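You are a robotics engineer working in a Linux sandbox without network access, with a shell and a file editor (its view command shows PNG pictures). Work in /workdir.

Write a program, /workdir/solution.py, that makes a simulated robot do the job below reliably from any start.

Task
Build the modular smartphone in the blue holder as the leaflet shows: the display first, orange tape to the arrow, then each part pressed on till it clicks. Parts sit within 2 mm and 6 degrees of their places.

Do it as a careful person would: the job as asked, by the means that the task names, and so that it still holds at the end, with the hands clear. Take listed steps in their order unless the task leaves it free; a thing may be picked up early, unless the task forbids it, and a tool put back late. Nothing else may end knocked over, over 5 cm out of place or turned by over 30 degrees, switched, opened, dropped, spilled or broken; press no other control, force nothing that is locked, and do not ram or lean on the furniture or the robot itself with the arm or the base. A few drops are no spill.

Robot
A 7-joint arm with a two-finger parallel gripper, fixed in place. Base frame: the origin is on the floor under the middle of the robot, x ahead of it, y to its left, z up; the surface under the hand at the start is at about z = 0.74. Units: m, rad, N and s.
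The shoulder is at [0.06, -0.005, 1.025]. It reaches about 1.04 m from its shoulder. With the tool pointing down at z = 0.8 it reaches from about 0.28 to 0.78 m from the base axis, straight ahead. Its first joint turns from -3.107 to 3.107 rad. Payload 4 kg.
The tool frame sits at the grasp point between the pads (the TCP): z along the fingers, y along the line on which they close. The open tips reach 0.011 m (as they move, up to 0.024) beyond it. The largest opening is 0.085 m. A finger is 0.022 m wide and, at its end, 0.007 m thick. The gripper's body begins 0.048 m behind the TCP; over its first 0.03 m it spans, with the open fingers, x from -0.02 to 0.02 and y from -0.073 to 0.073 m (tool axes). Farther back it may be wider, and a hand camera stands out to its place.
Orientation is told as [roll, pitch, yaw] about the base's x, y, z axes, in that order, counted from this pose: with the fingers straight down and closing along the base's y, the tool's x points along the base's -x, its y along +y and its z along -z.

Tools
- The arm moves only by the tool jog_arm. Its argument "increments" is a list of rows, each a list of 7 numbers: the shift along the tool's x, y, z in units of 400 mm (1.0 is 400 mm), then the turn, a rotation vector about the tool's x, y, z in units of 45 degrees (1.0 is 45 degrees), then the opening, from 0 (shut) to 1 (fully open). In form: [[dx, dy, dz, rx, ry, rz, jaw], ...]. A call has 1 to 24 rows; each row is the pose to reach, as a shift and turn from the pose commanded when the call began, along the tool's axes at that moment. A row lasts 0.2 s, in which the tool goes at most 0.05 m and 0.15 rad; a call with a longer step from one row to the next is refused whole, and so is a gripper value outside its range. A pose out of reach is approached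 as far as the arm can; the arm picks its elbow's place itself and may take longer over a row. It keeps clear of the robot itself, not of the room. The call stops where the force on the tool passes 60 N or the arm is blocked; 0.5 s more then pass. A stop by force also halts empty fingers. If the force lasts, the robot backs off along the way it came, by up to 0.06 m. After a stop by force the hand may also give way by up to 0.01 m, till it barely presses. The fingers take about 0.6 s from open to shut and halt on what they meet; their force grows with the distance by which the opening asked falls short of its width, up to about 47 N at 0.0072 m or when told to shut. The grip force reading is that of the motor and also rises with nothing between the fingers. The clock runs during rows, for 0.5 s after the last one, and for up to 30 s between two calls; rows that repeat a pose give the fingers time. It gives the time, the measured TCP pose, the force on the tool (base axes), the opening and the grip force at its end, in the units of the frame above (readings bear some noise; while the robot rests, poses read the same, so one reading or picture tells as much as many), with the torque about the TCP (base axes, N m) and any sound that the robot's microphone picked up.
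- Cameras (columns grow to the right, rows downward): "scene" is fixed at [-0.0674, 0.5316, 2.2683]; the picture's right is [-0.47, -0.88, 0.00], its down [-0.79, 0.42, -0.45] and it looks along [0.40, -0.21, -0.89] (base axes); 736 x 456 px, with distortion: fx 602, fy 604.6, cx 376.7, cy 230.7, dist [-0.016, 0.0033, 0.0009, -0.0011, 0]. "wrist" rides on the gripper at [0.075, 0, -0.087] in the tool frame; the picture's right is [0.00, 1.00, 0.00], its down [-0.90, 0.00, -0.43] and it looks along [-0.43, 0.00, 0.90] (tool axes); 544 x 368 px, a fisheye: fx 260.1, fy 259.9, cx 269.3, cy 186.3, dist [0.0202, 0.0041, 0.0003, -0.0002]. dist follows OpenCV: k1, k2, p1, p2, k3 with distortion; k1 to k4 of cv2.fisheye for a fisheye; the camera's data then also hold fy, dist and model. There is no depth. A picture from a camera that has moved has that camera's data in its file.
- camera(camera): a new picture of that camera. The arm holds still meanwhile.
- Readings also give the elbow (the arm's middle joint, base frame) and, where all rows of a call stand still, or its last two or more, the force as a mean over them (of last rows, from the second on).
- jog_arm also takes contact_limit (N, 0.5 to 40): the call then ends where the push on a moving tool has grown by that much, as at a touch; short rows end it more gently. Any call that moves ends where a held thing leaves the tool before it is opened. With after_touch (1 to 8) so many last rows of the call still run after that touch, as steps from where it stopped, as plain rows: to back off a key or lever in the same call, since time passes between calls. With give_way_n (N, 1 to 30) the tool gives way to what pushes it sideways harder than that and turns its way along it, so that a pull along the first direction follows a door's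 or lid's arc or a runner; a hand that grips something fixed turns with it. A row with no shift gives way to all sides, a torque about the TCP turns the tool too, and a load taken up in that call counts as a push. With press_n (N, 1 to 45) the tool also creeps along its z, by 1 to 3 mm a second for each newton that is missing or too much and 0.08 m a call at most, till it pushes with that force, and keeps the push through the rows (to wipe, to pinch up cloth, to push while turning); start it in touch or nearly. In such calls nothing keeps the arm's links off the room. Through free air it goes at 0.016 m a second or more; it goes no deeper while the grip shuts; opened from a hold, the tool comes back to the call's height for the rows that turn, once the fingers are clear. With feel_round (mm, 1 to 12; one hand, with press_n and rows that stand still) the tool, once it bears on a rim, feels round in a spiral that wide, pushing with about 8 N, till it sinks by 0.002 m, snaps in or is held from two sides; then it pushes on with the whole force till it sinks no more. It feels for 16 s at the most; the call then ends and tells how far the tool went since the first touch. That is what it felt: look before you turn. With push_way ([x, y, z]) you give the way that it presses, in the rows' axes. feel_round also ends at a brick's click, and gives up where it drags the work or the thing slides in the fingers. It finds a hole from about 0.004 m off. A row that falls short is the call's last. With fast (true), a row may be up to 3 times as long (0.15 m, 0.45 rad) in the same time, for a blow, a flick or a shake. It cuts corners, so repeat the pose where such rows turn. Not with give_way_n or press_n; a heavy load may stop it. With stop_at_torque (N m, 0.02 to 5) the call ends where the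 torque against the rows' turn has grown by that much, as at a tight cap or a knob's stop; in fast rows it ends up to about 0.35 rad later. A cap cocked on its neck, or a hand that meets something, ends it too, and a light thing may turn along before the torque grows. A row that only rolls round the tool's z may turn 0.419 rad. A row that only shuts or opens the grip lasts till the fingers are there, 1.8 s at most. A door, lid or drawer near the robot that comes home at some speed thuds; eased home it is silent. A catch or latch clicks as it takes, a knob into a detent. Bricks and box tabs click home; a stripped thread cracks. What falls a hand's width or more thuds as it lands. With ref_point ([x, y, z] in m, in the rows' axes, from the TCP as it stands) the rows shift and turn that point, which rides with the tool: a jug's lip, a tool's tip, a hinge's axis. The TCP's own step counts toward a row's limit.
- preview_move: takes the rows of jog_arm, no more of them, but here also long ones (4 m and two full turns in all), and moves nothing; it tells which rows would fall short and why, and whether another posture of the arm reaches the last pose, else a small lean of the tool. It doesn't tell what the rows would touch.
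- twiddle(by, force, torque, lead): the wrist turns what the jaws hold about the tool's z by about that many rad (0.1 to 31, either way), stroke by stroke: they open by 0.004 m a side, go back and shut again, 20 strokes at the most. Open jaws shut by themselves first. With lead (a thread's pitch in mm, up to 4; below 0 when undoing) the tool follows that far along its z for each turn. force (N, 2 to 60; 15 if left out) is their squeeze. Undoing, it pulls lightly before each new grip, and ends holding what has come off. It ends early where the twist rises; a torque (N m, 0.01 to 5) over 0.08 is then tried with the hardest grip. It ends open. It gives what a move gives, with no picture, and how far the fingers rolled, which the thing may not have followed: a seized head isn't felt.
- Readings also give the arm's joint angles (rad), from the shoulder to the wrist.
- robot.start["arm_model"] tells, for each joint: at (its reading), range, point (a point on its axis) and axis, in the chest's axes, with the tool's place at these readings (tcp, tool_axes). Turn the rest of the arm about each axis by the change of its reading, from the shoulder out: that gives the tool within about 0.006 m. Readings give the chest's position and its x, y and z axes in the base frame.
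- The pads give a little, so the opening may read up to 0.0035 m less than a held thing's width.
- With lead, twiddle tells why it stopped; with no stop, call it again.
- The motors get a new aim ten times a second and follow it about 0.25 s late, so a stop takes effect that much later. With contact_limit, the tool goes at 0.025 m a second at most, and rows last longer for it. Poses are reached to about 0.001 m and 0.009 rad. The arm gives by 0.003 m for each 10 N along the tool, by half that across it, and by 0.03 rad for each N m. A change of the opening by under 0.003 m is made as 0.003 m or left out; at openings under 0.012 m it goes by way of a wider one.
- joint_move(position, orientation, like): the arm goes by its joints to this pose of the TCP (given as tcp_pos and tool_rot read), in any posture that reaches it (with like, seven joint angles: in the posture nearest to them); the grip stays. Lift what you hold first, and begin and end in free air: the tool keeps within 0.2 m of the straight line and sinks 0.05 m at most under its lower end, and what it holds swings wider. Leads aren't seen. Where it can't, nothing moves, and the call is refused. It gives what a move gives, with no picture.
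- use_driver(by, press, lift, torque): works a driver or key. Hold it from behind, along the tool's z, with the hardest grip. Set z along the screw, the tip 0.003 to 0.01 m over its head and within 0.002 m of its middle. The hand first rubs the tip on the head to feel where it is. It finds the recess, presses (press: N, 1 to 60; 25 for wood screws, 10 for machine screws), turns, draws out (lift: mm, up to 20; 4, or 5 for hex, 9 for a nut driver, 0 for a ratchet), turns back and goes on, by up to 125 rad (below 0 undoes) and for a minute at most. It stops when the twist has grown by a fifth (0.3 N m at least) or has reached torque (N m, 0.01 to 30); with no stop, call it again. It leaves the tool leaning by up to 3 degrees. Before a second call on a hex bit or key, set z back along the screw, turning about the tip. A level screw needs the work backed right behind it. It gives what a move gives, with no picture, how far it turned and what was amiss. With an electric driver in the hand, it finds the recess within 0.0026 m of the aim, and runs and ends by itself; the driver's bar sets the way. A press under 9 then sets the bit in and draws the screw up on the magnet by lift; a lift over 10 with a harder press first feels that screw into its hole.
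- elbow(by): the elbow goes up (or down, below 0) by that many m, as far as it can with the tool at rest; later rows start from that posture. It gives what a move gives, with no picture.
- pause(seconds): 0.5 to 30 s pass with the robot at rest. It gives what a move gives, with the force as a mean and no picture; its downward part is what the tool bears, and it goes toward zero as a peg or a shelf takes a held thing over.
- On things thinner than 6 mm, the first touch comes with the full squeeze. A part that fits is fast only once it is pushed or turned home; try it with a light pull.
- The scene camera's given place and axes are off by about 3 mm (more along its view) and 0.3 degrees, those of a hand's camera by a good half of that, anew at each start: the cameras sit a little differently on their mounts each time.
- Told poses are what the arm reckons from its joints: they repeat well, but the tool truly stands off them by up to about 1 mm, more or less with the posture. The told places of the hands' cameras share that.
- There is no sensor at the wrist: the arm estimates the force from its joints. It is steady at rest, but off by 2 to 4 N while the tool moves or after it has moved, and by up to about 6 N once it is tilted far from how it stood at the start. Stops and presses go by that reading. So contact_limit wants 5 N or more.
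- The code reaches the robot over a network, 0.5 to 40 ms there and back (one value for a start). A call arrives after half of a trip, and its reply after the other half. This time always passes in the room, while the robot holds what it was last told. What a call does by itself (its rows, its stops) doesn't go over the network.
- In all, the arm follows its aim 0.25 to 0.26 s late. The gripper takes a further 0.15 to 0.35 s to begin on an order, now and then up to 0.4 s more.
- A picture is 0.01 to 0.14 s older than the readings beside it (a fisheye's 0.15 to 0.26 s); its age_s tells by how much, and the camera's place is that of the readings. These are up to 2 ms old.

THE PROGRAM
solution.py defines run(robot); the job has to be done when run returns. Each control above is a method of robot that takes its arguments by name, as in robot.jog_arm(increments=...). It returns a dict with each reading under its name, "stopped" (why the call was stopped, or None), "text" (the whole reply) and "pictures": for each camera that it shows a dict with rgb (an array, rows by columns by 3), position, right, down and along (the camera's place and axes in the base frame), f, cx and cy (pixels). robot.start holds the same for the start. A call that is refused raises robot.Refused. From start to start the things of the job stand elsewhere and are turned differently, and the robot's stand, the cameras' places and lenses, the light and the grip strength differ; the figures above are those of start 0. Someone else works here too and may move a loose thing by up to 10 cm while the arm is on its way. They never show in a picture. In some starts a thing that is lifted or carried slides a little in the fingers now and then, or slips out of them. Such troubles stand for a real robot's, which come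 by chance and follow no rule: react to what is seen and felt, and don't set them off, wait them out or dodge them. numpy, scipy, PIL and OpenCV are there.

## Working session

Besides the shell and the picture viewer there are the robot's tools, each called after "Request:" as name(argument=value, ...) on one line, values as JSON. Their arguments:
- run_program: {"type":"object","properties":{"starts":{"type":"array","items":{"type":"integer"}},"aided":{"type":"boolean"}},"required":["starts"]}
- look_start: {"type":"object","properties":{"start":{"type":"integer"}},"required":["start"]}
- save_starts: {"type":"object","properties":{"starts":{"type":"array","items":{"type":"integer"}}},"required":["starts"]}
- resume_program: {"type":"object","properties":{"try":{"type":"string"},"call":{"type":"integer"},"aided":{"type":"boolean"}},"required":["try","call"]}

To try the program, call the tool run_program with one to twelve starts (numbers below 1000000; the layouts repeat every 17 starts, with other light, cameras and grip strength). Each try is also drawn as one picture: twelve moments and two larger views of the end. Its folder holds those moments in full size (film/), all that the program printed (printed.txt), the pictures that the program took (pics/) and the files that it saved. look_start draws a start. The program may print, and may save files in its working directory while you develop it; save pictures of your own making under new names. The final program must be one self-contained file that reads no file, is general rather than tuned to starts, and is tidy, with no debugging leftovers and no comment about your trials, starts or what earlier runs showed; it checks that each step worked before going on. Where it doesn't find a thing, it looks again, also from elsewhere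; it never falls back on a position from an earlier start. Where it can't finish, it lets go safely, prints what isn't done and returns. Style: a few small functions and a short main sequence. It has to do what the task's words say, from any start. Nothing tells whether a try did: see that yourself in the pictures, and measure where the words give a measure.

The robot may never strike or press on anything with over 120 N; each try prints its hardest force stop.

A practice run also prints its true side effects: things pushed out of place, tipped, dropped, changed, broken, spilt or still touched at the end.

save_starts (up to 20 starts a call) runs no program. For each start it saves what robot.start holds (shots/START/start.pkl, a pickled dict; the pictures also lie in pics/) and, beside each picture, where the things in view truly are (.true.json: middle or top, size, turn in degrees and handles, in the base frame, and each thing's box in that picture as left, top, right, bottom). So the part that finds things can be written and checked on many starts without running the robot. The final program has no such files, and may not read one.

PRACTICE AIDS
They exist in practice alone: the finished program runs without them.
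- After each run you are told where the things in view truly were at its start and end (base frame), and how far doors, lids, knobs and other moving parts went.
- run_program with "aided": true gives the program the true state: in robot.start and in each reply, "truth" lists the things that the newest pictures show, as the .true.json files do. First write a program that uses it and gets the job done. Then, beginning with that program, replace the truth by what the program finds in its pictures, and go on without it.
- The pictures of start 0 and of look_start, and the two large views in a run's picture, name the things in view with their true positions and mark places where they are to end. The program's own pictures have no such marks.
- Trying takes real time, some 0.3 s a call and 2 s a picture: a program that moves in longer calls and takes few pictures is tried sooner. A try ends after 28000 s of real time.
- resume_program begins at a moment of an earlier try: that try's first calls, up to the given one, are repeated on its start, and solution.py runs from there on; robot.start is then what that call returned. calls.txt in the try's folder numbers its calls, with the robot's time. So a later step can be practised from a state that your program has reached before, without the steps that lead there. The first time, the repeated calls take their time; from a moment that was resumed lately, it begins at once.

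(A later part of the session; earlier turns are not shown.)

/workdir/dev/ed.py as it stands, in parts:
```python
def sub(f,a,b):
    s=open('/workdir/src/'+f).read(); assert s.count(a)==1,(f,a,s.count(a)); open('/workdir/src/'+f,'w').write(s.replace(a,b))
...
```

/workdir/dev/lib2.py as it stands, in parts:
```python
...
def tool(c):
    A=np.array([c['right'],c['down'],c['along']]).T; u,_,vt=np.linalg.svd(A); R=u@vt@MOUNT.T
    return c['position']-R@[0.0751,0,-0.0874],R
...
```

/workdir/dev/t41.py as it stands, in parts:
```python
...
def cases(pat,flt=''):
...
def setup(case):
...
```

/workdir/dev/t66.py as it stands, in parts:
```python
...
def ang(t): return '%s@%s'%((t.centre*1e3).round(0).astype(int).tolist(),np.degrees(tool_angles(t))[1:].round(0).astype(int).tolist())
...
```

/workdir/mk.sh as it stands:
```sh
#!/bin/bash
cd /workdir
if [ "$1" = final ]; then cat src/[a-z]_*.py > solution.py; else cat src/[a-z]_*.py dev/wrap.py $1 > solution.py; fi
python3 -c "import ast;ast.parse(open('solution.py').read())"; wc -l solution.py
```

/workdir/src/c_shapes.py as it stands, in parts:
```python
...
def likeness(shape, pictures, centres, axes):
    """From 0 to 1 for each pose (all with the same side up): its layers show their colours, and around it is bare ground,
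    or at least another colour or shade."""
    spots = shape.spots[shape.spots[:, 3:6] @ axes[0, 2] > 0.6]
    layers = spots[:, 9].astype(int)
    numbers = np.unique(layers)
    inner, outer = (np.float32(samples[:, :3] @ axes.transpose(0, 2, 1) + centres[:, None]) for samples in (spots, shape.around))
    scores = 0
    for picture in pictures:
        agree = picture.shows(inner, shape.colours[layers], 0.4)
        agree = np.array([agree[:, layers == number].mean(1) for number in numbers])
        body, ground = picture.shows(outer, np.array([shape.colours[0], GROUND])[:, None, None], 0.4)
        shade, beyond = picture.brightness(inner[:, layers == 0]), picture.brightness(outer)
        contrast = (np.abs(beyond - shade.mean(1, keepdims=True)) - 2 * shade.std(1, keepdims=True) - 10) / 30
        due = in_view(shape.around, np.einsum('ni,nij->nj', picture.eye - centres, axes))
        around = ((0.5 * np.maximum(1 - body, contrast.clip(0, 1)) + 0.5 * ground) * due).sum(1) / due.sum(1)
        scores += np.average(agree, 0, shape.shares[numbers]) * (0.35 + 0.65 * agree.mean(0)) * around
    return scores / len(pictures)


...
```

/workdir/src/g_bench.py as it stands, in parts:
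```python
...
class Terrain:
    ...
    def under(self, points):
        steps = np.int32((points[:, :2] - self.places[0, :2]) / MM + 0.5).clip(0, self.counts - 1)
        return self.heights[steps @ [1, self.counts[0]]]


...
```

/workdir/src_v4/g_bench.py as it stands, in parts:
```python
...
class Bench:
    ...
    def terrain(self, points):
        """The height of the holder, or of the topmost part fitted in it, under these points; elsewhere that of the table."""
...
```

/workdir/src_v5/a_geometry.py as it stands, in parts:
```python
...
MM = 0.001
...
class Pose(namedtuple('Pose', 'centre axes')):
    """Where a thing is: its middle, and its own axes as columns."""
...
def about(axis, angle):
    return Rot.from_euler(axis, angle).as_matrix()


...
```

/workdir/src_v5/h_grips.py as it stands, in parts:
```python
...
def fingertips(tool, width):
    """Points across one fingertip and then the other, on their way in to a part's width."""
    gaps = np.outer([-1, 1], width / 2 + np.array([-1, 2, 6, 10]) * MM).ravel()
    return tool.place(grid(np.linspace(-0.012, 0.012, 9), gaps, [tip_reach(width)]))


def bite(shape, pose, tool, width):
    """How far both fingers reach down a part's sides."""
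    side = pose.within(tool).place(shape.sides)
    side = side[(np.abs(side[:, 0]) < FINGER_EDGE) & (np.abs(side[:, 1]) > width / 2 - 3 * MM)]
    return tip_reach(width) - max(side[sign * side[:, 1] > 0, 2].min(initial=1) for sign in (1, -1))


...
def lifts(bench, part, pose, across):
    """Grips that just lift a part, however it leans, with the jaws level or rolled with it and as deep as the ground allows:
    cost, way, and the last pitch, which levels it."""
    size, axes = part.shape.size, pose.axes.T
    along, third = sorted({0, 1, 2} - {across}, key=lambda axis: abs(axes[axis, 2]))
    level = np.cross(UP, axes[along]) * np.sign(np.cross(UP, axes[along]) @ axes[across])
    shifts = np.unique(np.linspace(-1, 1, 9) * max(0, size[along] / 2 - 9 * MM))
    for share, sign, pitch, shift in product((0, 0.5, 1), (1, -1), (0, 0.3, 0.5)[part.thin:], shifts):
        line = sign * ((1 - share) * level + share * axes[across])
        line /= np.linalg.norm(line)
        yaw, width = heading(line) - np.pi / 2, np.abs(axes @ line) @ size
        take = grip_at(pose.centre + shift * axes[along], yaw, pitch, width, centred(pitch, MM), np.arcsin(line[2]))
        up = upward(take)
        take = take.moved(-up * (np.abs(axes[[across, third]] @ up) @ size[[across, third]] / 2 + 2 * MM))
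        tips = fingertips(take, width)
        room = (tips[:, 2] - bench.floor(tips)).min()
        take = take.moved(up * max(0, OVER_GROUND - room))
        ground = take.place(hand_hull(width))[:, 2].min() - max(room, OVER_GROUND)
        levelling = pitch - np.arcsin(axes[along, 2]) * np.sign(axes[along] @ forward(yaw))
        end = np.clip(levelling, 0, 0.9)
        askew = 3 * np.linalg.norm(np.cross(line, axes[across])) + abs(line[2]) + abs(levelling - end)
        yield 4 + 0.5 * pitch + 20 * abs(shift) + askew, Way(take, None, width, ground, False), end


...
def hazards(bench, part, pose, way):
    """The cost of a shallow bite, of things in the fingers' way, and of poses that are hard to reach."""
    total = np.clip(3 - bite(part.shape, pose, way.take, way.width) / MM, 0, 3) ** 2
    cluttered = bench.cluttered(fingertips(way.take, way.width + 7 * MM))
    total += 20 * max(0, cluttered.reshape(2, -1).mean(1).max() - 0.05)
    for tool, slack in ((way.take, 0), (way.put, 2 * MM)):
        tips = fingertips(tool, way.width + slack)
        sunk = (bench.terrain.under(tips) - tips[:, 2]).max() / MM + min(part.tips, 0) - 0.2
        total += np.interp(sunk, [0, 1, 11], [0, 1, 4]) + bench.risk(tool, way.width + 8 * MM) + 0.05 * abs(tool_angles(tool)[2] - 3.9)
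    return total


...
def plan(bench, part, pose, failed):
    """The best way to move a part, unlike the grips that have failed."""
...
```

```bash
cd /workdir && export OMP_NUM_THREADS=1; cat > dev/_e.py <<'E'
exec(open('/workdir/dev/ed.py').read())
sub('c_shapes.py',"shape.spots[:, 3:6] @ axes[0, 2] > 0.6]","shape.spots[:, 3:6] @ axes[0, 2] > 0.57]")
sub('h_grips.py',"shifts = np.unique(np.linspace(-1, 1, 9) * max(0, size[along] / 2 - 9 * MM))","shifts = np.linspace(-1, 1, 9) * max(10 * MM, size[along] / 2 - 9 * MM)")
sub('h_grips.py',"        tips = fingertips(tool, way.width + slack)\n        sunk = (bench.terrain.under(tips) - tips[:, 2]).max()","        fingers = np.vstack([fingertips(tool, way.width + slack) - tool.axes[:, 2] * back for back in (0, 6 * MM, 12 * MM)])\n        sunk = (bench.terrain.under(fingers) - fingers[:, 2]).max()")
E
python3 dev/_e.py; cat dev/t66.py dev/mkres.py; cat src/a_geometry.py | sed -n 1,113p
```

```text
from t41 import *
def ang(t): return '%s@%s'%((t.centre*1e3).round(0).astype(int).tolist(),np.degrees(tool_angles(t))[1:].round(0).astype(int).tolist())
def one(case):
    m=re.search(r'-> ([\d.]+) \[(.*?)\] y(\S+) t0',case[4])
    if not m: return
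    lines=[l.strip() for l in open(case[0]+'/trace.txt')]; nx=lines[lines.index(case[4])+1:][:2]; nx=[l for l in nx if l.startswith('plan')]
    if not nx: return
    b,part,p,t=setup(case); b.pictures=b.close
    pose=Pose(np.array(m[2].split(),float)*MM,about('z',np.radians(float(m[3])))); t0=time.time()
    w=plan(b,part,pose,[]); s='%s -> %s'%(ang(w.take),ang(w.put))
    a=np.array(re.findall(r'-?\d+',s),float); o=np.array(re.findall(r'-?\d+',nx[0])[:10],float)
    if np.abs(a-o).max()>2 and not case[5]: return '%s %s old %s new %s %s %.1f'%(case[0][-2:],part.name[:8],o[[3,4,9]].astype(int),a[[3,4,9]].astype(int),(a-o)[:3],hazards(b,part,pose,w))
    return ''
if __name__=='__main__':
    R=Pool(2).map(one,cases(sys.argv[1]),chunksize=8)
    for r in R:
        if r: print(r)
    print(sum(r is not None for r in R))
# usage: mkres.py run call body.py  -> dev/_res.py with restored bench
import sys,pickle,glob,re,numpy as np
exec(open('/workdir/dev/P.py').read())
run,call,body=sys.argv[1],int(sys.argv[2]),sys.argv[3]
d=glob.glob('/workdir/runs/'+run+'*')[0]
L=pickle.load(open(d+'/log.pkl','rb'))
C=[e for e in L if 'cam' in e and e['n']<=call]
offs=[]
for e in C:
    prev=[q for q in L if q['n']<e['n'] and 'tcp_pos' in q][-1]
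    if e.get('gains') is not None: offs.append(pic(e).tool.centre-prev['tcp_pos'])
l=[l for l in open(d+'/trace.txt') if l.strip().startswith('calibrate')][-1]
v=[float(x) for x in re.findall(r'-?[\d.]+',l)[:4]]
last=[e for e in L if e['n']<=call and 'increments' in e['kw']][-1]
part=[e for e in L if e['n']>call][0]['part']
src='''
def restore(robot):
    hand=Hand(robot); hand.mount=np.array(%r); hand.gains=np.array(%r); hand.offsets=[np.array(%r)]*30; hand.opening=%r
    b=Bench.__new__(Bench); b.hand=hand; b.close=[]; b.emptied=[]; b.pictures=[]; b.blocked=np.ones_like(LANES); b.bezel_shift=STILL
    b.pad=Pose(np.array(%r)*MM,about('z',np.radians(%r))); k=[p.name for p in PARTS].index(%r)
    b.fitted=0; b.taken=set(); b.terrain=Terrain(b.pad)
    for q in PARTS[:k]: b.note_fitted(q)
    return hand,b
'''%(C[-1]['mount'].tolist(),C[-1]['gains'].tolist(),np.mean(offs,0).tolist(),last['kw']['increments'][-1][6]*0.085,v[:3],v[3],part)
open('/workdir/dev/_res.py','w').write(src+open(body).read())
import numpy as np
import cv2
from collections import namedtuple
from itertools import chain, islice, product
from scipy.optimize import least_squares
from scipy.spatial import cKDTree
from scipy.spatial.distance import cdist
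from scipy.spatial.transform import Rotation as Rot

# ---------------------------------------------------------------- geometry

MM = 0.001
OPEN = 0.085
TABLE, MAT, STAND = 0.740, 0.745, 0.752
UP = np.array([0.0, 0.0, 1.0])
STILL = np.zeros(3)
TOOL_DOWN = np.diag([-1.0, 1.0, -1.0])
SHOULDER = np.array([0.06, -0.005, 1.025])
WRIST_BEHIND_TCP, EASY_REACH, FULL_REACH = 0.3095, 0.702, 0.726
CAMERA_AT = np.array([0.0751, 0.0, -0.0874])
CAMERA_AXES = np.array([[0, 1, 0], [-0.90283, 0, -0.43], [-0.43, 0, 0.90283]]).T


class Pose(namedtuple('Pose', 'centre axes')):
    """Where a thing is: its middle, and its own axes as columns."""

    def place(self, points):
        return self.centre + points @ self.axes.T

    def moved(self, shift, turn=STILL):
        return Pose(self.centre + shift, Rot.from_rotvec(turn).as_matrix() @ self.axes)

    def carrying(self, inner):
        """The pose of a thing whose pose within this one is given."""
        return Pose(self.place(inner.centre), self.axes @ inner.axes)

    def within(self, outer):
        return Pose((self.centre - outer.centre) @ outer.axes, outer.axes.T @ self.axes)

    def turn_to(self, other):
        return Rot.from_matrix(other.axes @ self.axes.T).as_rotvec()

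    @property
    def yaw(self):
        return heading(self.axes[:, 0])

    @property
    def tilt(self):
        return np.arccos(np.clip(self.axes[2, 2], -1, 1))


def about(axis, angle):
    return Rot.from_euler(axis, angle).as_matrix()


def tool_axes(angles):
    return Rot.from_euler('xyz', angles).as_matrix() @ TOOL_DOWN


def tool_angles(tool):
    """Roll, pitch and yaw, the yaw counted so that the wrist gets there without winding up."""
    roll, pitch, yaw = Rot.from_matrix(tool.axes @ TOOL_DOWN).as_euler('xyz')
    away = heading(tool.centre - SHOULDER)
    return np.array([roll, pitch, away + (yaw - away) % (2 * np.pi)])


def wrap(angle, period=2 * np.pi):
    return (angle + period / 2) % period - period / 2


def heading(vector):
    return np.arctan2(vector[1], vector[0])


def at_height(p, z):
    return np.array([p[0], p[1], z])


def apart(p, q):
    """Horizontal distance."""
    return np.linalg.norm((p - q)[..., :2], axis=-1)


def grid(*ranges):
    return np.stack(np.meshgrid(*ranges), -1).reshape(-1, len(ranges))


def tip_reach(opening):
    """How far the fingertips stand out beyond the TCP at this opening."""
    return np.sqrt(0.0575 ** 2 - (opening / 2 - 0.0055) ** 2) - 0.033


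def hand_hull(opening):
    """The corners of the fingertips, the knuckles and the wrist with its camera, in the tool's axes."""
    tips, knuckles = opening / 2 + 0.007, opening / 3 + 0.045
    return np.vstack([grid([-0.011, 0.011], [-tips, tips], [tip_reach(opening)]),
                      grid([-0.02, 0.02], [-knuckles, knuckles], [-0.05]),
                      grid([-0.045, 0.095], [-0.035, 0.035], [-0.085])])


def box(size):
    return grid(*[[-0.5, 0.5]] * 3) * size


def strain(tool):
    """0 for a pose within easy reach, up to 1 with the arm nearly stretched, 9 or more out of reach."""
    wound = abs(tool_angles(tool)[2] - heading(tool.centre - SHOULDER) - np.pi)
    wrist = tool.place(-WRIST_BEHIND_TCP * UP)
    cramped = apart(wrist, SHOULDER) < (0.23 if wrist[2] > SHOULDER[2] else 0.3)
    stretch = max(0, (np.linalg.norm(wrist - SHOULDER) - EASY_REACH) / (FULL_REACH - EASY_REACH))
    return stretch + 9 * (wound > 2.5 or cramped or stretch > 1)
```

```bash
cd /workdir/dev && export OMP_NUM_THREADS=1; cat > t71.py <<'E'
from t66 import *
c=cases('055_start79','zoom')[2]
b,part,p,t=setup(c); b.pictures=b.close
pose=Pose(np.array([532.2,116.9,750.5])*MM,about('z',np.radians(89.6))); F=[]
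for k in range(4):
    t0=time.time(); w=plan(b,part,pose,F); F.append(w); print(ang(w.take),ang(w.put),w.seats,'%.1f'%hazards(b,part,pose,w),'bite %.1f'%(bite(part.shape,pose,w.take,w.width)*1e3),'%.1fs'%(time.time()-t0))
E
python3 t71.py; time timeout 500 python3 t66.py 052
```

```text
[536, 117, 773]@[0, 180] [540, 139, 787]@[0, 180] True 4.1 bite 4.5 0.5s
[532, 107, 772]@[0, 270] [461, 198, 764]@[0, 161] False 0.1 bite 5.3 0.8s
[536, 117, 773]@[0, 180] [540, 139, 787]@[0, 180] True 4.1 bite 4.5 0.9s
[532, 107, 772]@[0, 270] [461, 198, 764]@[0, 161] False 0.1 bite 5.3 1.1s
72 module b old [  0 181 180] new [  5 181 180] [-2.  0.  1.] 0.1
72 camera b old [  0 181 180] new [  5 182 180] [-3.  0.  0.] 0.1
129
real	0m56.987s
user	1m48.337s
sys	0m0.511s
```

```bash
cd /workdir/dev && export OMP_NUM_THREADS=1; sed -i 's/np.interp(sunk, \[0, 1, 11\], \[0, 1, 4\])/np.interp(sunk, [0, 1, 11], [0, 1, 6])/' ../src/h_grips.py; python3 t71.py; time timeout 500 python3 t66.py 050; cd ..; cat src/e_hand.py src/f_holder.py
```

```text
[532, 107, 772]@[0, 270] [461, 198, 764]@[0, 161] False 0.1 bite 5.3 1.8s
[536, 117, 773]@[0, 180] [540, 139, 787]@[0, 180] True 6.1 bite 4.5 1.7s
[532, 107, 772]@[0, 270] [461, 198, 764]@[0, 161] False 0.1 bite 5.3 2.1s
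[536, 117, 773]@[0, 180] [540, 139, 787]@[0, 180] True 6.1 bite 4.5 1.8s
58 vibratio old [  0 144 180] new [  0 234 180] [0. 0. 0.] 0.0
58 radio sh old [ 10 180 180] new [  0 180 180] [ 4.  0. -1.] 0.1
58 first le old [  0 279 180] new [  0 234 180] [0. 0. 0.] 0.0
58 second l old [  0 279 180] new [  0 234 180] [-1.  2.  0.] 0.0
59 vibratio old [  0 189 180] new [  0 234 180] [0. 0. 0.] 0.0
59 module b old [ 50 190 180] new [  0 190 180] [12.  2.  0.] 0.1
59 second l old [  0 279 180] new [  0 234 180] [0. 0. 0.] 0.0
60 vibratio old [  0 189 180] new [  0 234 180] [ 0.  0. -1.] 0.0
60 radio sh old [ 10 186 180] new [  0 186 180] [ 4.  0. -2.] 0.1
61 vibratio old [  0 189 180] new [  0 234 180] [0. 0. 0.] 0.0
61 module b old [ 55 181 180] new [  0 181 180] [14.  0.  2.] 0.1
61 back she old [ 55 270 270] new [ 50 270 270] [0. 2. 1.] 0.6
61 second l old [  0 189 180] new [  0 234 180] [2. 0. 0.] 0.2
64 vibratio old [  0 189 180] new [  0 234 180] [0. 0. 0.] 0.0
64 radio sh old [ 10 183 180] new [  0 183 180] [ 4.  0. -2.] 0.1
64 back she old [  0 270 270] new [ 15 270 270] [0. 1. 2.] 0.1
64 first le old [  0 189 180] new [  0 234 180] [4. 1. 0.] 0.0
65 vibratio old [  0 189 180] new [  0 234 180] [0. 0. 0.] 0.0
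65 camera b old [  0 161 180] new [  5 161 180] [-2.  0.  1.] 0.1
65 first le old [ 10 189 180] new [  0 189 180] [-3. -1. -2.] 0.1
65 second l old [  0 279 180] new [  0 234 180] [-1.  2.  0.] 0.0
69 module b old [ 30 188 180] new [  0 188 180] [ 5.  1. -2.] 0.1
69 radio sh old [ 10 188 180] new [  0 188 180] [ 5.  0. -2.] 0.1
156
# ---------------------------------------------------------------- the hand

STROKES, STROKE_TURN, ROCKING = 7, 0.21, 0.055


class Unfinished(Exception):
    """The job cannot be carried on."""


class Hand:
    """Moves the tool by base-frame poses, takes pictures, and keeps the latest readings."""

    def __init__(self, robot):
        self.robot, self.reply = robot, robot.start
        self.opening, self.snaps, self.pops = OPEN, 0, 0
        self.mount, self.gains, self.offsets = np.zeros(6), None, []

    @property
    def pose(self):
        offset = np.mean(self.offsets, 0) if self.offsets else 0
        return Pose(np.array(self.reply['tcp_pos']) + offset, tool_axes(self.reply['tool_rot']))

    @property
    def push(self):
        return self.reply['wrist_force'][2]

    @property
    def clicks(self):
        """How many parts have been heard to snap in and stay in."""
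        return self.snaps - self.pops

    def holds(self, width):
        return self.reply['grasp_force'] > 4 and -4 * MM < self.reply['gripper_width'] - width < 1.5 * MM

    def note(self, reply):
        """Keep a reply's readings and count the parts heard to snap in and to pop out; False if its move was stopped."""
        self.reply = {**self.reply, **reply}
        self.snaps += str(reply.get('heard')).count('snap')
        self.pops += str(reply.get('heard')).count('pop')
        return not reply['stopped']

    def look(self):
        self.note(self.robot.pause(seconds=0.5))
        self.note(self.robot.camera(camera='wrist'))
        data = self.reply['pictures']['wrist']
        if self.gains is None:
            self.gains = white_balance(data['rgb'])
        picture = Picture(data, self.mount, self.gains, self.reply['gripper_width'])
        self.offsets.append(picture.tool.centre - self.reply['tcp_pos'])
        return picture

    def jog(self, steps, **options):
        """Run (shift, turn) steps, given in base axes from the present pose; False if they were stopped."""
        axes = self.pose.axes
        rows = [[*(shift @ axes / 0.4), *(turn @ axes / (np.pi / 4)), self.opening / OPEN] for shift, turn in steps]
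        return self.note(self.robot.jog_arm(increments=np.array(rows).tolist(), **options))

    def set_opening(self, opening):
        self.opening = float(np.clip(opening, 0, OPEN))
        self.jog([(STILL, STILL)] * 3)

    def go(self, goal, step=0.04, **options):
        """Move in a straight line, by so much a row; False if the move was stopped."""
        for _ in range(8):
            now = self.pose
            shift, start, swing = goal.centre - now.centre, tool_angles(now), tool_angles(goal) - tool_angles(now)
            count = int(max(np.linalg.norm(shift) / step, np.abs(swing).sum() / 0.14)) + 1
            shares = np.minimum(np.arange(1, min(count + 1, 24) + 1) / count, 1)
            steps = [(shift * s, now.turn_to(Pose(None, tool_axes(start + swing * s)))) for s in shares]
            if not self.jog(steps, **options):
                return False
            if count <= 24 and np.linalg.norm(goal.centre - self.pose.centre) < 4 * MM and np.abs(self.pose.turn_to(goal)).max() < 0.03:
                return True
        return False

    def unwind(self):
        """Bring the arm into its usual posture, high over the bench."""
        self.rise(0.88)
        self.note(self.robot.joint_move(position=[0.52, 0.12, 1.06], orientation=[0, 0.2, np.pi], like=[0.2, 0.3, 0, 1.2, 0, 1.3, 0]))

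    def travel(self, goal, step=0.04):
        """Move through free air. The tool is levelled for a wide turn, lest the wrist flip, and a stuck arm is unwound."""
        for attempt in range(3):
            (_, pitch, yaw), (_, last_pitch, last_yaw) = tool_angles(self.pose), tool_angles(goal)
            stages = [goal]
            if abs(last_yaw - yaw) > 0.35 and max(abs(pitch), abs(last_pitch)) > 0.4:
                middle = at_height((self.pose.centre + goal.centre) / 2, max(self.pose.centre[2], goal.centre[2]))
                middle -= at_height(middle - SHOULDER, 0) * max(0, 1 - 0.66 / apart(middle, SHOULDER))
                stages[:0] = [Pose(middle, tool_axes([0, 0, turn])) for turn in (yaw, last_yaw)]
            if all(self.go(stage, step) for stage in stages):
                return True
            if 'left the tool' in str(self.reply['stopped']) and self.reply['grasp_force'] < 4:
                break
            if attempt == 1 or not self.reply['stopped']:
                self.unwind()
        return False

    def settle(self, goal):
        """Take up the joints' slack till the tool stands at the goal, or bears on something."""
        rest = self.push
        for _ in range(7):
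            shift, turn = (goal.centre - self.pose.centre).clip(-0.02, 0.02), self.pose.turn_to(goal).clip(-0.1, 0.1)
            if np.abs(shift).max() < 0.4 * MM and np.abs(turn).max() < 0.007 or self.push > rest + 7:
                break
            self.jog([(0.8 * shift, 0.6 * turn * (np.abs(turn) > 0.004))])

    def rise(self, height):
        """Go straight up till the TCP is at least this high."""
        now = self.pose
        return now.centre[2] > height - 2 * MM or self.go(Pose(at_height(now.centre, height), now.axes), step=0.012)

    def bear_down(self, goal, force, deepest=1.5 * MM):
        """Go down on a goal's line and push straight, against the arm's give, till a click, this force or this depth
        under the goal. Gives the step that takes the push off again."""
        arms = [goal.centre - SHOULDER, goal.centre - self.reply['elbow']]
        bends = [np.cross(arm, UP) / 1300 for arm in arms]
        give = sum(np.cross(bend, arm) for bend, arm in zip(bends, arms)) + 0.0003 * UP
        rest, snaps, aim, load = self.push, self.snaps, self.pose.centre[2], 0
        for _ in range(60):
            height, push = self.pose.centre[2], self.push - rest
            if push > force or height < goal.centre[2] - deepest or self.snaps > snaps:
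                break
            stride = give[2] * np.clip((force - push) / 3, 2.5, 6)
            aim -= stride
            more = (max(0, (height - aim - stride / 2) / give[2]) if push > 2.5 else 0) - load
            shift = -give * more if load + more else 0.5 * (goal.centre - self.pose.centre)
            load += more
            if not self.jog([(at_height(shift, -stride), -sum(bends) * more)] * 2):
                return STILL, STILL
        if self.snaps > snaps:
            self.jog([(STILL, STILL)] * 3)
        return at_height(give * load, max(self.pose.centre[2] - aim, 0)), sum(bends) * load

    def ease_off(self, shift, turn):
        if not self.reply['stopped']:
            self.jog([(shift * share, turn * share) for share in (0.3, 0.6, 0.85, 1, 1)])

    def press(self, goal, force, deepest=1.5 * MM):
        """Bear down and ease off; gives the height over the goal at which the push ended."""
        back = self.bear_down(goal, force, deepest)
        height = self.pose.centre[2] - goal.centre[2]
        self.ease_off(*back)
        return height

    def work_in(self, goal, force):
        """Bear down on a tight round part, and twist it one way and back while rocking the fingertips on it, till it clicks;
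        then press it level."""
        snaps, back = self.snaps, self.bear_down(goal, force)
        for stroke, turn in enumerate(np.repeat([1, -1], STROKES) * STROKE_TURN):
            if self.snaps > snaps or self.reply['stopped']:
                break
            leans = about('z', stroke + np.arange(12) * np.pi / 4)[:, :, 0] * ROCKING * np.r_[0.6, np.ones(9), 0, 0][:, None]
            turns = np.outer(np.minimum(np.arange(1, 13) / 10, 1), UP * turn)
            self.jog([(STILL, swing) for swing in (Rot.from_rotvec(leans) * Rot.from_rotvec(turns)).as_rotvec()])
        self.ease_off(*back)
        if self.snaps > snaps:
            self.press(goal, force - 8)


# ---------------------------------------------------------------- finding the holder

TRAVEL = 0.812
CALIBRATION_VIEWS = [(180, 0, (0, 0.11, 0.1)), (180, 0, (0, -0.11, 0.1)), (90, 0.1, (-0.08, 0, 0.1)), (90, 0, (0, 0, 0.08)),
                     (180, 0.5, (0, 0, 0.07)), (270, 0.45, (0, 0, 0.07)), (270, 0, (-0.1, 0, 0.1)), (270, 0, (0, 0, 0.08)),
                     (180, 0, (0, 0, 0.07))]


def viewpoint(p, yaw, pitch):
    """A tool pose at p, pitched otherwise and drawn in as far as the reach demands."""
    for extra, pull in grid([*np.arange(0, 0.55, 0.05), -0.1, -0.2, -0.3], np.arange(0, 0.3, 0.01)):
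        tool = Pose(p - pull * at_height(p - SHOULDER, 0), tool_axes([0, pitch + extra, yaw]))
        if not strain(tool):
            return tool
    return Pose(p, tool_axes([0, 0, yaw]))


def area(centre, reach, pitch):
    span = np.arange(-reach, reach + 1e-9, pitch)
    places = grid(span, span, [0]) + centre
    return places[apart(places, centre) < reach]


def find_holder(hand):
    """Look for the blue holder from above, and from other places till it is seen."""
    hand.unwind()
    for x, y in [(0.55, 0.0), (0.55, 0.3), (0.45, -0.25), (0.4, 0.15), (0.4, 0.45)]:
        hand.go(viewpoint(np.array([x, y, 1.05]), np.pi, 0.35))
        picture = hand.look()
        found = search(HOLDER, [picture], area(at_height(picture.eye, TABLE), 0.4, HOLDER.pitch), UPRIGHT)
        if found and found[0][0] > 0.4:
            return found[0][1]
    raise Unfinished('the blue holder was not found')


def calibrate(hand, holder):
    """View the holder from all round and touch its pad; fits the camera's mount and gives the pose of the pad's top."""
    pictures = []
    for yaw, pitch, offset in CALIBRATION_VIEWS:
        hand.go(viewpoint(holder.centre + offset, np.radians(yaw), pitch))
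        pictures.append(hand.look())
    holder = fit_mount(hand, holder, pictures, None)
    hand.set_opening(0)
    touch = Pose(holder.centre + UP * (8 * MM + tip_reach(0)), tool_axes([0, 0, np.pi]))
    hand.go(touch.moved(UP * 6 * MM), step=0.012)
    hand.settle(touch.moved(UP * 5 * MM))
    error = hand.press(touch, 7, deepest=5 * MM)
    hand.rise(TRAVEL)
    if abs(error) > 4.5 * MM:
        raise Unfinished("the holder's pad was not felt where it was seen")
    holder = fit_mount(hand, holder, pictures, holder.centre[2] + error)
    return towards_arrow(holder, pictures).moved(UP * 8 * MM)


def fit_mount(hand, holder, pictures, height):
    """Fit the holder's pose and the camera's mount together; height is that of the holder's middle, if known."""
    def misfits(x):
        for picture in pictures:
            picture.set_mount(x[4:])
        known = 0 if height is None else (holder.centre[2] + x[2] - height) / (0.02 * MM)
        return np.r_[misfit(holder.moved(x[:3], UP * x[3])), known, x[4:] / scale[4:] * 0.3]

    scale = np.array([MM, MM, MM, 0.005] + [MM] * 3 + [0.005] * 3)
    for reach in (9, 6, 4, 3, 2, 1.5, 1.5):
        misfit = edge_misfit(HOLDER, holder, pictures, reach)
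        start = np.r_[0, 0, 0 if height is None else height - holder.centre[2], 0, hand.mount]
        x = least_squares(misfits, start, x_scale=scale, loss='cauchy', f_scale=reach / 4).x
        misfits(x)
        holder, hand.mount = holder.moved(x[:3], UP * x[3]), x[4:]
    if grade(HOLDER, holder, pictures) < 0.25:
        raise Unfinished('the blue holder could not be measured')
    return holder


def towards_arrow(holder, pictures):
    """The holder's pose, with its long axis pointing to the end that bears the orange arrow."""
    ends = [holder, holder.moved(STILL, UP * np.pi)]
    orange = [np.mean([picture.shows(end.place(ARROW), ORANGE) for picture in pictures]) for end in ends]
    if abs(orange[0] - orange[1]) < 0.15:
        raise Unfinished("the holder's arrow was not seen")
    return ends[np.argmax(orange)]


real	1m16.808s
user	2m29.187s
sys	0m0.485s
```

```bash
cd /workdir && cp -r src src_v6 && cat dev/sm.py && ./mk.sh
```

```text
# summary per part: attempts
import sys,glob,re
for d in sorted(glob.glob('/workdir/runs/'+sys.argv[1]+'*')):
    out=[]; 
    for blk in open(d+'/trace.txt').read().split('== ')[1:]:
        name=blk[:blk.index('#')].strip(); n=int(re.search(r'#(\d+)',blk)[1])
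        ins=blk.count(' inspect '); tf=blk.count('take False'); cf=blk.count('carry False'); pl=blk.count(' plan '); asd=blk.count('ASIDE'); sv=blk.count('survey'); uw=blk.count('unwind'); pr=len(re.findall(r'press F(47|50)',blk)); f60=blk.count('60 N')
        if pl>1 or ins>1+(name=='display') or sv or uw or pr>1 or f60: out.append('%s#%d(%s)'%(name.replace(' lens','').split()[0],n,' '.join('%s%d'%(k,v) for k,v in dict(ins=ins,plan=pl,tf=tf,cf=cf,aside=asd,surv=sv,unw=uw,hard=pr,F60=f60).items() if v)))
    print(d.split('/')[-1],' '.join(out))
1484 solution.py
```

Request:
run_program(starts=[100,101,102,103,104,105,106,107])

```text
start 100: the program ran to its end; ended at 1445 s after 1167 calls; force stops 0; side effects: none; picture: runs/056_start100/film.png
truly, at the start (base frame, m): display module middle [0.414, 0.297, 0.753], turned -91.0 degrees; core frame middle [0.509, 0.295, 0.754], turned -91.0 degrees; speaker module middle [0.382, -0.085, 0.755], turned -94.0 degrees; charging port module middle [0.379, -0.137, 0.755], turned -94.0 degrees; vibration motor middle [0.375, -0.188, 0.755], turned -94.0 degrees; module bracket middle [0.546, -0.252, 0.754], turned -94.0 degrees; logic board middle [0.412, 0.183, 0.753], turned -91.0 degrees; processor shield middle [0.372, -0.24, 0.754], turned -94.0 degrees; radio shield middle [0.437, -0.088, 0.754], turned -94.0 degrees; sim holder middle [0.434, -0.14, 0.754], turned -94.0 degrees; wide camera middle [0.43, -0.192, 0.754], turned -94.0 degrees; zoom camera middle [0.427, -0.244, 0.754], turned -94.0 degrees; earpiece module middle [0.492, -0.092, 0.754], turned -94.0 degrees; slim battery middle [0.507, 0.181, 0.755], turned -91.0 degrees; charging coil middle [0.602, 0.18, 0.754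], turned -91.0 degrees; teal back shell middle [0.604, 0.294, 0.755], turned -91.0 degrees
truly, at the end (base frame, m): display module middle [0.535, 0.045, 0.757], turned -90.0 degrees; core frame middle [0.535, 0.045, 0.761], turned -90.0 degrees; teal back shell middle [0.535, 0.045, 0.766], turned -90.0 degrees; camera bezel middle [0.544, -0.01, 0.773], turned -90.0 degrees; lens ring middle [0.552, -0.01, 0.776], turned -86.0 degrees; lens ring middle [0.536, -0.01, 0.776], turned 4.0 degrees; module parts board middle [0.47, -0.168, 0.748], turned -94.0 degrees; phone leaflet middle [0.789, 0.045, 0.873], turned -90.0 degrees; housing parts board middle [0.508, 0.255, 0.749], turned -91.0 degrees; spares board middle [0.51, -0.425, 0.749], turned -90.0 degrees
calls 1167 snaps 19 pops 1 last second lens ring real 1680 cpu 128

start 101: the program ran to its end; ended at 1877 s after 1505 calls; force stops 0; side effects: none; picture: runs/056_start101/film.png
truly, at the start (base frame, m): display module middle [0.465, 0.447, 0.753], turned -90.0 degrees; core frame middle [0.56, 0.447, 0.754], turned -90.0 degrees; speaker module middle [0.474, 0.071, 0.755], turned -86.0 degrees; charging port module middle [0.477, 0.019, 0.755], turned -86.0 degrees; vibration motor middle [0.481, -0.033, 0.755], turned -86.0 degrees; module bracket middle [0.659, -0.074, 0.754], turned -86.0 degrees; logic board middle [0.465, 0.333, 0.753], turned -90.0 degrees; processor shield middle [0.484, -0.085, 0.754], turned -86.0 degrees; radio shield middle [0.529, 0.074, 0.754], turned -86.0 degrees; sim holder middle [0.532, 0.022, 0.754], turned -86.0 degrees; wide camera middle [0.536, -0.03, 0.754], turned -86.0 degrees; zoom camera middle [0.539, -0.082,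 0.754], turned -86.0 degrees; earpiece module middle [0.584, 0.078, 0.754], turned -86.0 degrees; slim battery middle [0.56, 0.333, 0.755], turned -90.0 degrees; charging coil middle [0.655, 0.333, 0.754], turned -90.0 degrees; teal back shell middle [0.655, 0.447, 0.755], turned -90.0 degrees
truly, at the end (base frame, m): display module middle [0.585, 0.195, 0.757], turned -90.0 degrees; core frame middle [0.585, 0.195, 0.761], turned -90.0 degrees; teal back shell middle [0.585, 0.195, 0.766], turned -90.0 degrees; camera bezel middle [0.594, 0.14, 0.773], turned -90.0 degrees; lens ring middle [0.602, 0.14, 0.776], turned 53.0 degrees; lens ring middle [0.586, 0.14, 0.776], turned -90.0 degrees; module parts board middle [0.574, -0.001, 0.748], turned -86.0 degrees; phone leaflet middle [0.823, 0.216, 0.873], turned -90.0 degrees; housing parts board middle [0.56, 0.407, 0.749], turned -90.0 degrees; spares board middle [0.56, -0.275, 0.749], turned -90.0 degrees
calls 1505 snaps 18 pops 0 last second lens ring real 2402 cpu 154

start 102: the program ran to its end; ended at 1773 s after 1401 calls; force stops 0; side effects: none; picture: runs/056_start102/film.png
truly, at the start (base frame, m): display module middle [0.536, 0.43, 0.753], turned -88.0 degrees; core frame middle [0.631, 0.434, 0.754], turned -88.0 degrees; speaker module middle [0.6, 0.082, 0.755], turned -90.0 degrees; charging port module middle [0.6, 0.03, 0.755], turned -90.0 degrees; vibration motor middle [0.601, -0.022, 0.755], turned -90.0 degrees; module bracket middle [0.776, -0.072, 0.754], turned -90.0 degrees; logic board middle [0.541, 0.316, 0.753], turned -88.0 degrees; processor shield middle [0.601, -0.074, 0.754], turned -90.0 degrees; radio shield middle [0.655, 0.082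, 0.754], turned -90.0 degrees; sim holder middle [0.655, 0.031, 0.754], turned -90.0 degrees; wide camera middle [0.656, -0.021, 0.754], turned -90.0 degrees; zoom camera middle [0.656, -0.074, 0.754], turned -90.0 degrees; earpiece module middle [0.71, 0.083, 0.754], turned -90.0 degrees; slim battery middle [0.636, 0.32, 0.755], turned -88.0 degrees; charging coil middle [0.731, 0.324, 0.754], turned -88.0 degrees; teal back shell middle [0.726, 0.437, 0.755], turned -88.0 degrees
truly, at the end (base frame, m): display module middle [0.685, 0.195, 0.757], turned -90.0 degrees; core frame middle [0.685, 0.195, 0.761], turned -90.0 degrees; teal back shell middle [0.685, 0.195, 0.766], turned -90.0 degrees; camera bezel middle [0.694, 0.14, 0.773], turned -91.0 degrees; lens ring middle [0.702, 0.14, 0.776], turned -8.0 degrees; lens ring middle [0.686, 0.14, 0.776], turned -88.0 degrees; module parts board middle [0.696, 0.004, 0.748], turned -90.0 degrees; phone leaflet middle [0.938, 0.194, 0.873], turned -90.0 degrees; housing parts board middle [0.633, 0.394, 0.749], turned -88.0 degrees; spares board middle [0.66, -0.275, 0.749], turned -90.0 degrees
calls 1401 snaps 18 pops 0 last second lens ring real 2180 cpu 153

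start 103: the program ran to its end; ended at 2050 s after 1630 calls; force stops 0; side effects: none; picture: runs/056_start103/film.png
truly, at the start (base frame, m): display module middle [0.468, 0.382, 0.753], turned -89.0 degrees; core frame middle [0.563, 0.383, 0.754], turned -89.0 degrees; speaker module middle [0.458, 0.006, 0.755], turned -82.0 degrees; charging port module middle [0.465, -0.046, 0.755], turned -82.0 degrees; vibration motor middle [0.472, -0.097, 0.755], turned -82.0 degrees; module bracket middle [0.653, -0.124, 0.754], turned -82.0 degrees; logic board middle [0.47, 0.268, 0.753], turned -89.0 degrees; processor shield middle [0.48, -0.149, 0.754], turned -82.0 degrees; radio shield middle [0.512, 0.013, 0.754], turned -82.0 degrees; sim holder middle [0.52, -0.038, 0.754], turned -82.0 degrees; wide camera middle [0.527, -0.09, 0.754], turned -82.0 degrees; zoom camera middle [0.534, -0.141, 0.754], turned -82.0 degrees; earpiece module middle [0.567, 0.021, 0.754], turned -82.0 degrees; slim battery middle [0.565, 0.269, 0.755], turned -89.0 degrees; charging coil middle [0.66, 0.271, 0.754], turned -89.0 degrees; teal back shell middle [0.658, 0.385, 0.755], turned -89.0 degrees
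truly, at the end (base frame, m): display module middle [0.585, 0.145, 0.757], turned -90.0 degrees; core frame middle [0.585, 0.145, 0.761], turned -90.0 degrees; teal back shell middle [0.585, 0.145, 0.766], turned -90.0 degrees; camera bezel middle [0.594, 0.09, 0.773], turned -90.0 degrees; lens ring middle [0.586, 0.09, 0.776], turned 93.0 degrees; lens ring middle [0.602, 0.09, 0.776], turned 13.0 degrees; module parts board middle [0.563, -0.058, 0.748], turned -82.0 degrees; phone leaflet middle [0.836, 0.205, 0.873], turned -87.0 degrees; housing parts board middle [0.563, 0.343, 0.749], turned -89.0 degrees; spares board middle [0.56, -0.325, 0.749], turned -90.0 degrees
calls 1630 snaps 18 pops 0 last second lens ring real 2477 cpu 162

start 104: the program ran to its end; ended at 1573 s after 1272 calls; force stops 1, the hardest at 60 N; side effects: none; picture: runs/056_start104/film.png
truly, at the start (base frame, m): display module middle [0.557, 0.301, 0.753], turned -90.0 degrees; core frame middle [0.652, 0.3, 0.754], turned -90.0 degrees; speaker module middle [0.527, -0.106, 0.755], turned -90.0 degrees; charging port module middle [0.526, -0.158, 0.755], turned -90.0 degrees; vibration motor middle [0.526, -0.21, 0.755], turned -90.0 degrees; module bracket middle [0.701, -0.263, 0.754], turned -90.0 degrees; logic board middle [0.556, 0.187, 0.753], turned -90.0 degrees; processor shield middle [0.526, -0.262, 0.754], turned -90.0 degrees; sim holder middle [0.581, -0.158, 0.754], turned -90.0 degrees; wide camera middle [0.581, -0.21, 0.754], turned -90.0 degrees; zoom camera middle [0.581, -0.262, 0.754], turned -90.0 degrees; earpiece module middle [0.637, -0.106, 0.754], turned -90.0 degrees; slim battery middle [0.651, 0.186, 0.755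], turned -90.0 degrees; charging coil middle [0.746, 0.186, 0.754], turned -90.0 degrees; teal back shell middle [0.747, 0.3, 0.755], turned -90.0 degrees; camera bezel middle [0.701, -0.185, 0.754], turned -90.0 degrees
truly, at the end (base frame, m): display module middle [0.685, 0.045, 0.757], turned -90.0 degrees; core frame middle [0.685, 0.045, 0.761], turned -90.0 degrees; teal back shell middle [0.685, 0.045, 0.766], turned -89.0 degrees; camera bezel middle [0.695, -0.01, 0.773], turned -89.0 degrees; lens ring middle [0.703, -0.01, 0.776], turned -83.0 degrees; lens ring middle [0.687, -0.01, 0.776], turned -41.0 degrees; module parts board middle [0.621, -0.184, 0.748], turned -90.0 degrees; phone leaflet middle [0.931, 0.109, 0.873], turned -91.0 degrees; housing parts board middle [0.651, 0.26, 0.749], turned -90.0 degrees; spares board middle [0.66, -0.425, 0.749], turned -90.0 degrees
calls 1272 snaps 18 pops 0 last second lens ring real 1714 cpu 153

start 105: the program ran to its end; ended at 1455 s after 1208 calls; force stops 0; side effects: none; picture: runs/056_start105/film.png
truly, at the start (base frame, m): display module middle [0.475, 0.335, 0.753], turned -87.0 degrees; core frame middle [0.569, 0.34, 0.754], turned -87.0 degrees; speaker module middle [0.48, -0.057, 0.755], turned -89.0 degrees; charging port module middle [0.48, -0.109, 0.755], turned -89.0 degrees; vibration motor middle [0.481, -0.161, 0.755], turned -89.0 degrees; module bracket middle [0.657, -0.21, 0.754], turned -89.0 degrees; logic board middle [0.481, 0.221, 0.753], turned -87.0 degrees; processor shield middle [0.482, -0.213, 0.754], turned -89.0 degrees; radio shield middle [0.535, -0.056, 0.754], turned -89.0 degrees; sim holder middle [0.535, -0.108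, 0.754], turned -89.0 degrees; wide camera middle [0.536, -0.16, 0.754], turned -89.0 degrees; zoom camera middle [0.537, -0.212, 0.754], turned -89.0 degrees; earpiece module middle [0.59, -0.055, 0.754], turned -89.0 degrees; slim battery middle [0.576, 0.226, 0.755], turned -87.0 degrees; charging coil middle [0.671, 0.232, 0.754], turned -87.0 degrees; teal back shell middle [0.664, 0.346, 0.755], turned -87.0 degrees
truly, at the end (base frame, m): display module middle [0.585, 0.095, 0.757], turned -90.0 degrees; core frame middle [0.585, 0.095, 0.761], turned -90.0 degrees; teal back shell middle [0.585, 0.095, 0.766], turned -90.0 degrees; camera bezel middle [0.594, 0.04, 0.773], turned -90.0 degrees; lens ring middle [0.586, 0.04, 0.776], turned 96.0 degrees; lens ring middle [0.602, 0.04, 0.776], turned 45.0 degrees; module parts board middle [0.575, -0.133, 0.748], turned -89.0 degrees; phone leaflet middle [0.838, 0.109, 0.873], turned -91.0 degrees; housing parts board middle [0.572, 0.3, 0.749], turned -87.0 degrees; spares board middle [0.56, -0.375, 0.749], turned -90.0 degrees
calls 1208 snaps 18 pops 0 last second lens ring real 1660 cpu 147

start 106: the program ran to its end; ended at 1387 s after 1129 calls; force stops 0; side effects: none; picture: runs/056_start106/film.png
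truly, at the start (base frame, m): display module middle [0.508, 0.395, 0.753], turned -92.0 degrees; core frame middle [0.603, 0.392, 0.754], turned -92.0 degrees; speaker module middle [0.542, -0.007, 0.755], turned -88.0 degrees; charging port module middle [0.543, -0.059, 0.755], turned -88.0 degrees; vibration motor middle [0.544, -0.111, 0.755], turned -88.0 degrees; module bracket middle [0.721, -0.158, 0.754], turned -88.0 degrees; logic board middle [0.505, 0.281, 0.753], turned -92.0 degrees; processor shield middle [0.546, -0.163, 0.754], turned -88.0 degrees; sim holder middle [0.598, -0.057, 0.754], turned -88.0 degrees; wide camera middle [0.599, -0.109, 0.754], turned -88.0 degrees; zoom camera middle [0.601, -0.161, 0.754], turned -88.0 degrees; earpiece module middle [0.652, -0.004, 0.754], turned -88.0 degrees; slim battery middle [0.6, 0.278, 0.755], turned -92.0 degrees; charging coil middle [0.695, 0.275, 0.754], turned -92.0 degrees; teal back shell middle [0.698, 0.389, 0.755], turned -92.0 degrees; camera bezel middle [0.719, -0.08, 0.754], turned -88.0 degrees
truly, at the end (base frame, m): display module middle [0.635, 0.145, 0.757], turned -90.0 degrees; core frame middle [0.635, 0.145, 0.761], turned -90.0 degrees; teal back shell middle [0.635, 0.145, 0.766], turned -90.0 degrees; camera bezel middle [0.644, 0.09, 0.773], turned -90.0 degrees; lens ring middle [0.636, 0.09, 0.776], turned -38.0 degrees; lens ring middle [0.652, 0.09, 0.776], turned 174.0 degrees; module parts board middle [0.639, -0.082, 0.748], turned -88.0 degrees; phone leaflet middle [0.886, 0.185, 0.873], turned -92.0 degrees; housing parts board middle [0.602, 0.352, 0.749], turned -92.0 degrees; spares board middle [0.61, -0.325, 0.749], turned -90.0 degrees
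calls 1129 snaps 18 pops 0 last second lens ring real 1542 cpu 136

start 107: the program ran to its end; ended at 1335 s after 1108 calls; force stops 0; side effects: none; picture: runs/056_start107/film.png
truly, at the start (base frame, m): display module middle [0.512, 0.296, 0.753], turned -91.0 degrees; core frame middle [0.607, 0.294, 0.754], turned -91.0 degrees; speaker module middle [0.47, -0.115, 0.755], turned -82.0 degrees; charging port module middle [0.478, -0.166, 0.755], turned -82.0 degrees; vibration motor middle [0.485, -0.218, 0.755], turned -82.0 degrees; module bracket middle [0.666, -0.245, 0.754], turned -82.0 degrees; logic board middle [0.509, 0.182, 0.753], turned -91.0 degrees; processor shield middle [0.492, -0.269, 0.754], turned -82.0 degrees; radio shield middle [0.525, -0.107, 0.754], turned -82.0 degrees; sim holder middle [0.532, -0.159, 0.754], turned -82.0 degrees; wide camera middle [0.54, -0.21, 0.754], turned -82.0 degrees; zoom camera middle [0.547, -0.261, 0.754], turned -82.0 degrees; earpiece module middle [0.579, -0.099, 0.754], turned -82.0 degrees; slim battery middle [0.604, 0.18, 0.755], turned -91.0 degrees; charging coil middle [0.699, 0.177, 0.754], turned -91.0 degrees; teal back shell middle [0.702, 0.291, 0.755], turned -91.0 degrees
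truly, at the end (base frame, m): display module middle [0.635, 0.045, 0.757], turned -90.0 degrees; core frame middle [0.635, 0.045, 0.761], turned -90.0 degrees; teal back shell middle [0.635, 0.045, 0.766], turned -90.0 degrees; camera bezel middle [0.644, -0.01, 0.773], turned -90.0 degrees; lens ring middle [0.636, -0.01, 0.776], turned 136.0 degrees; lens ring middle [0.652, -0.01, 0.776], turned 7.0 degrees; module parts board middle [0.576, -0.179, 0.748], turned -82.0 degrees; phone leaflet middle [0.891, 0.056, 0.873], turned -91.0 degrees; housing parts board middle [0.606, 0.254, 0.749], turned -91.0 degrees; spares board middle [0.61, -0.425, 0.749], turned -90.0 degrees
calls 1108 snaps 18 pops 0 last second lens ring real 1475 cpu 135
```

```bash
cd /workdir; python3 dev/sm.py 056; grep -n -B14 -A22 'pop' runs/056_start100/trace.txt | cut -c1-200 | head -70; grep -n '60 N' runs/056_start104/trace.txt | cut -c1-250
```

```text
056_start100 logic#371(ins3 plan1 cf1 hard1) first#868(ins4 plan2) second#1053(ins3 plan2 tf1)
056_start101 logic#367(ins2 plan1 hard1) first#870(ins8 plan4) second#1227(ins6 plan3)
056_start102 logic#378(ins2 plan1 hard1) charging#722(ins2 plan1 hard1) first#899(ins5 plan2 tf1) second#1035(ins9 plan4)
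056_start103 core#127(ins2 plan2 cf1 hard1) vibration#221(ins2 plan2 cf1 hard1) logic#457(ins2 plan1 hard1) first#937(ins7 plan5 cf1 aside4 unw2) second#1205(ins10 plan5)
056_start104 core#132(ins2 plan2 cf1 hard1) logic#413(ins2 plan2 cf1 hard1) first#914(ins5 plan2 F601) second#1088(ins12 plan1 unw1)
056_start105 module#322(ins2 plan2 cf1 hard1) first#907(ins4 plan2) second#1079(ins4 plan2 tf1)
056_start106 module#323(ins2 plan1 hard1) logic#388(ins2 plan1 hard1) first#905(ins2 plan1) second#997(ins7 plan1)
056_start107 first#824(ins2 plan1) second#905(ins10 plan1 surv1 unw1)
54-     #367 install/put_in/press t=463  snap [535.   99.1 787.1] [-0.6, 1.0, 13.5]
55-    press F47 -> 0.1 | [0.2 0.1 1.4]11 [-0.2 -0.3 0.2]13 [-0.1 -0.3 0.1]12 [-0.  0.2 0.3]0
56-== logic board #371 t=468
57-    rival_mark 0.00
58-   inspect #371 at [411. 182. 753.] -> 0.74 [412.  181.8 753.4] y-91.0 t0 
59-   plan [412, 182, 771]@[0, 269] -> [535, 2, 779]@[0, 270] w52 
60-   take True e [ 0.2 -0.4  0.2] w 52.0 F 25
61-     #390 install/carry t=495 stopped in row 12: the held thing left the tool; the commanded pose is now the measured one  [535.5   2.1 794.3] [-1.2, 1.6, -1.9]
62-   carry False w 46.0 F 0
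63-   inspect #392 at [521.  22. 774.] -> 0.78 [535.4   1.5 763.6] y-91.5 t0 
64-    rival_mark 0.00
65-   inspect #401 at [535.   1. 764.] -> 0.73 [535.1   1.5 763.5] y-91.6 t0 
66-    press F6 -> 1.6 | [0.4 0.2 2. ]1 [0.6 0.2 1.8]4 [0.4 0.1 1.6]7 [0.2 0.2 1.9]2
67-     #430 install/press_home/press t=537  snap [535.3   3.  787. ] [0.4, -0.2, 20.8]
68:     #432 install/press_home/press t=540  pop [535.    2.5 787.2] [1.6, -0.1, 2.2]
69-    press F50 -> 0.5 | [0.6 0.1 1.5]17 [0.1 0.3 0.5]20 [0.1 0.3 0.5]20 [-0.2 -0.2 0.7]2
70-     #433 install/press_home t=541  snap [535.6   2.4 812.2] [0.9, 2.1, -1.9]
71-== SIM holder #433 t=541
72-    rival_mark 0.40
73-   inspect #433 at [ 433. -135.  760.] -> 0.64 [ 433.6 -141.   754.2] y86.3 t0 
74-   plan [434, -141, 777]@[0, 176] -> [518, 15, 788]@[0, 180] w12 
75-   take True e [-0.1  0.3  0.1] w 12.0 F 41
76-   carry True w 12.0 F 41
77-    press F5 -> 0.8 | [-0.3 -0.2 1.3]3 [0.3 -0.  0.8]4 [0.5 -0.  0.8]6 [0.3 0.1 0.9]2
78-     #474 install/put_in/press t=592  snap [518.1  15.3 787.1] [-2.2, -0.5, 18.4]
79-    press F47 -> -0.7 | [0.5 -0.1 0.6]13 [-0. -0.2 -0.7]18 [0.1 -0.2 -0.7]18 [0.2 -0.1 -0.7]2
80-== radio shield #478 t=597
81-   inspect #478 at [438. -90. 751.] -> 0.90 [437.1 -89.3 754.2] y-92.9 t0 
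82-   plan [441, -89, 777]@[0, 177] -> [537, 15, 788]@[0, 180] w12 
83-   take True e [ 0.3  0.1 -0.1] w 12.0 F 49
84-   carry True w 12.0 F 49
85-    press F5 -> 1.0 | [0.1 -0.1 1.2]1 [0.2 -0.1 1.1]3 [0.1 0.1 1. ]6 [0.2 -0.  1.1]3
86-     #517 install/put_in/press t=638  snap [537.2  15.5 787.4] [-0.1, 1.5, 13.7]
87-    press F47 -> -0.2 | [0.4 -0.1 0.9]8 [-0.3 -0. -0.2]13 [-0.3 -0. -0.2]13 [-0.2 -0. -0.2]5
88-== processor shield #521 t=644
89-   inspect #521 at [ 372. -241.  751.] -> 0.85 [ 371.9 -241.3  754.1] y85.8 t0 
90-   plan [372, -241, 777]@[0, 176] -> [550, 15, 788]@[0, 180] w12 
176:     #997 install/press_home/work_in t=1244 stopped in row 9: the force on the tool passed its limit at 60 N (the readings are from after the stop); the commanded pose is now the measured one  [705.2  -9.1 803.3] [3.0, -1.1, -1.0]
```

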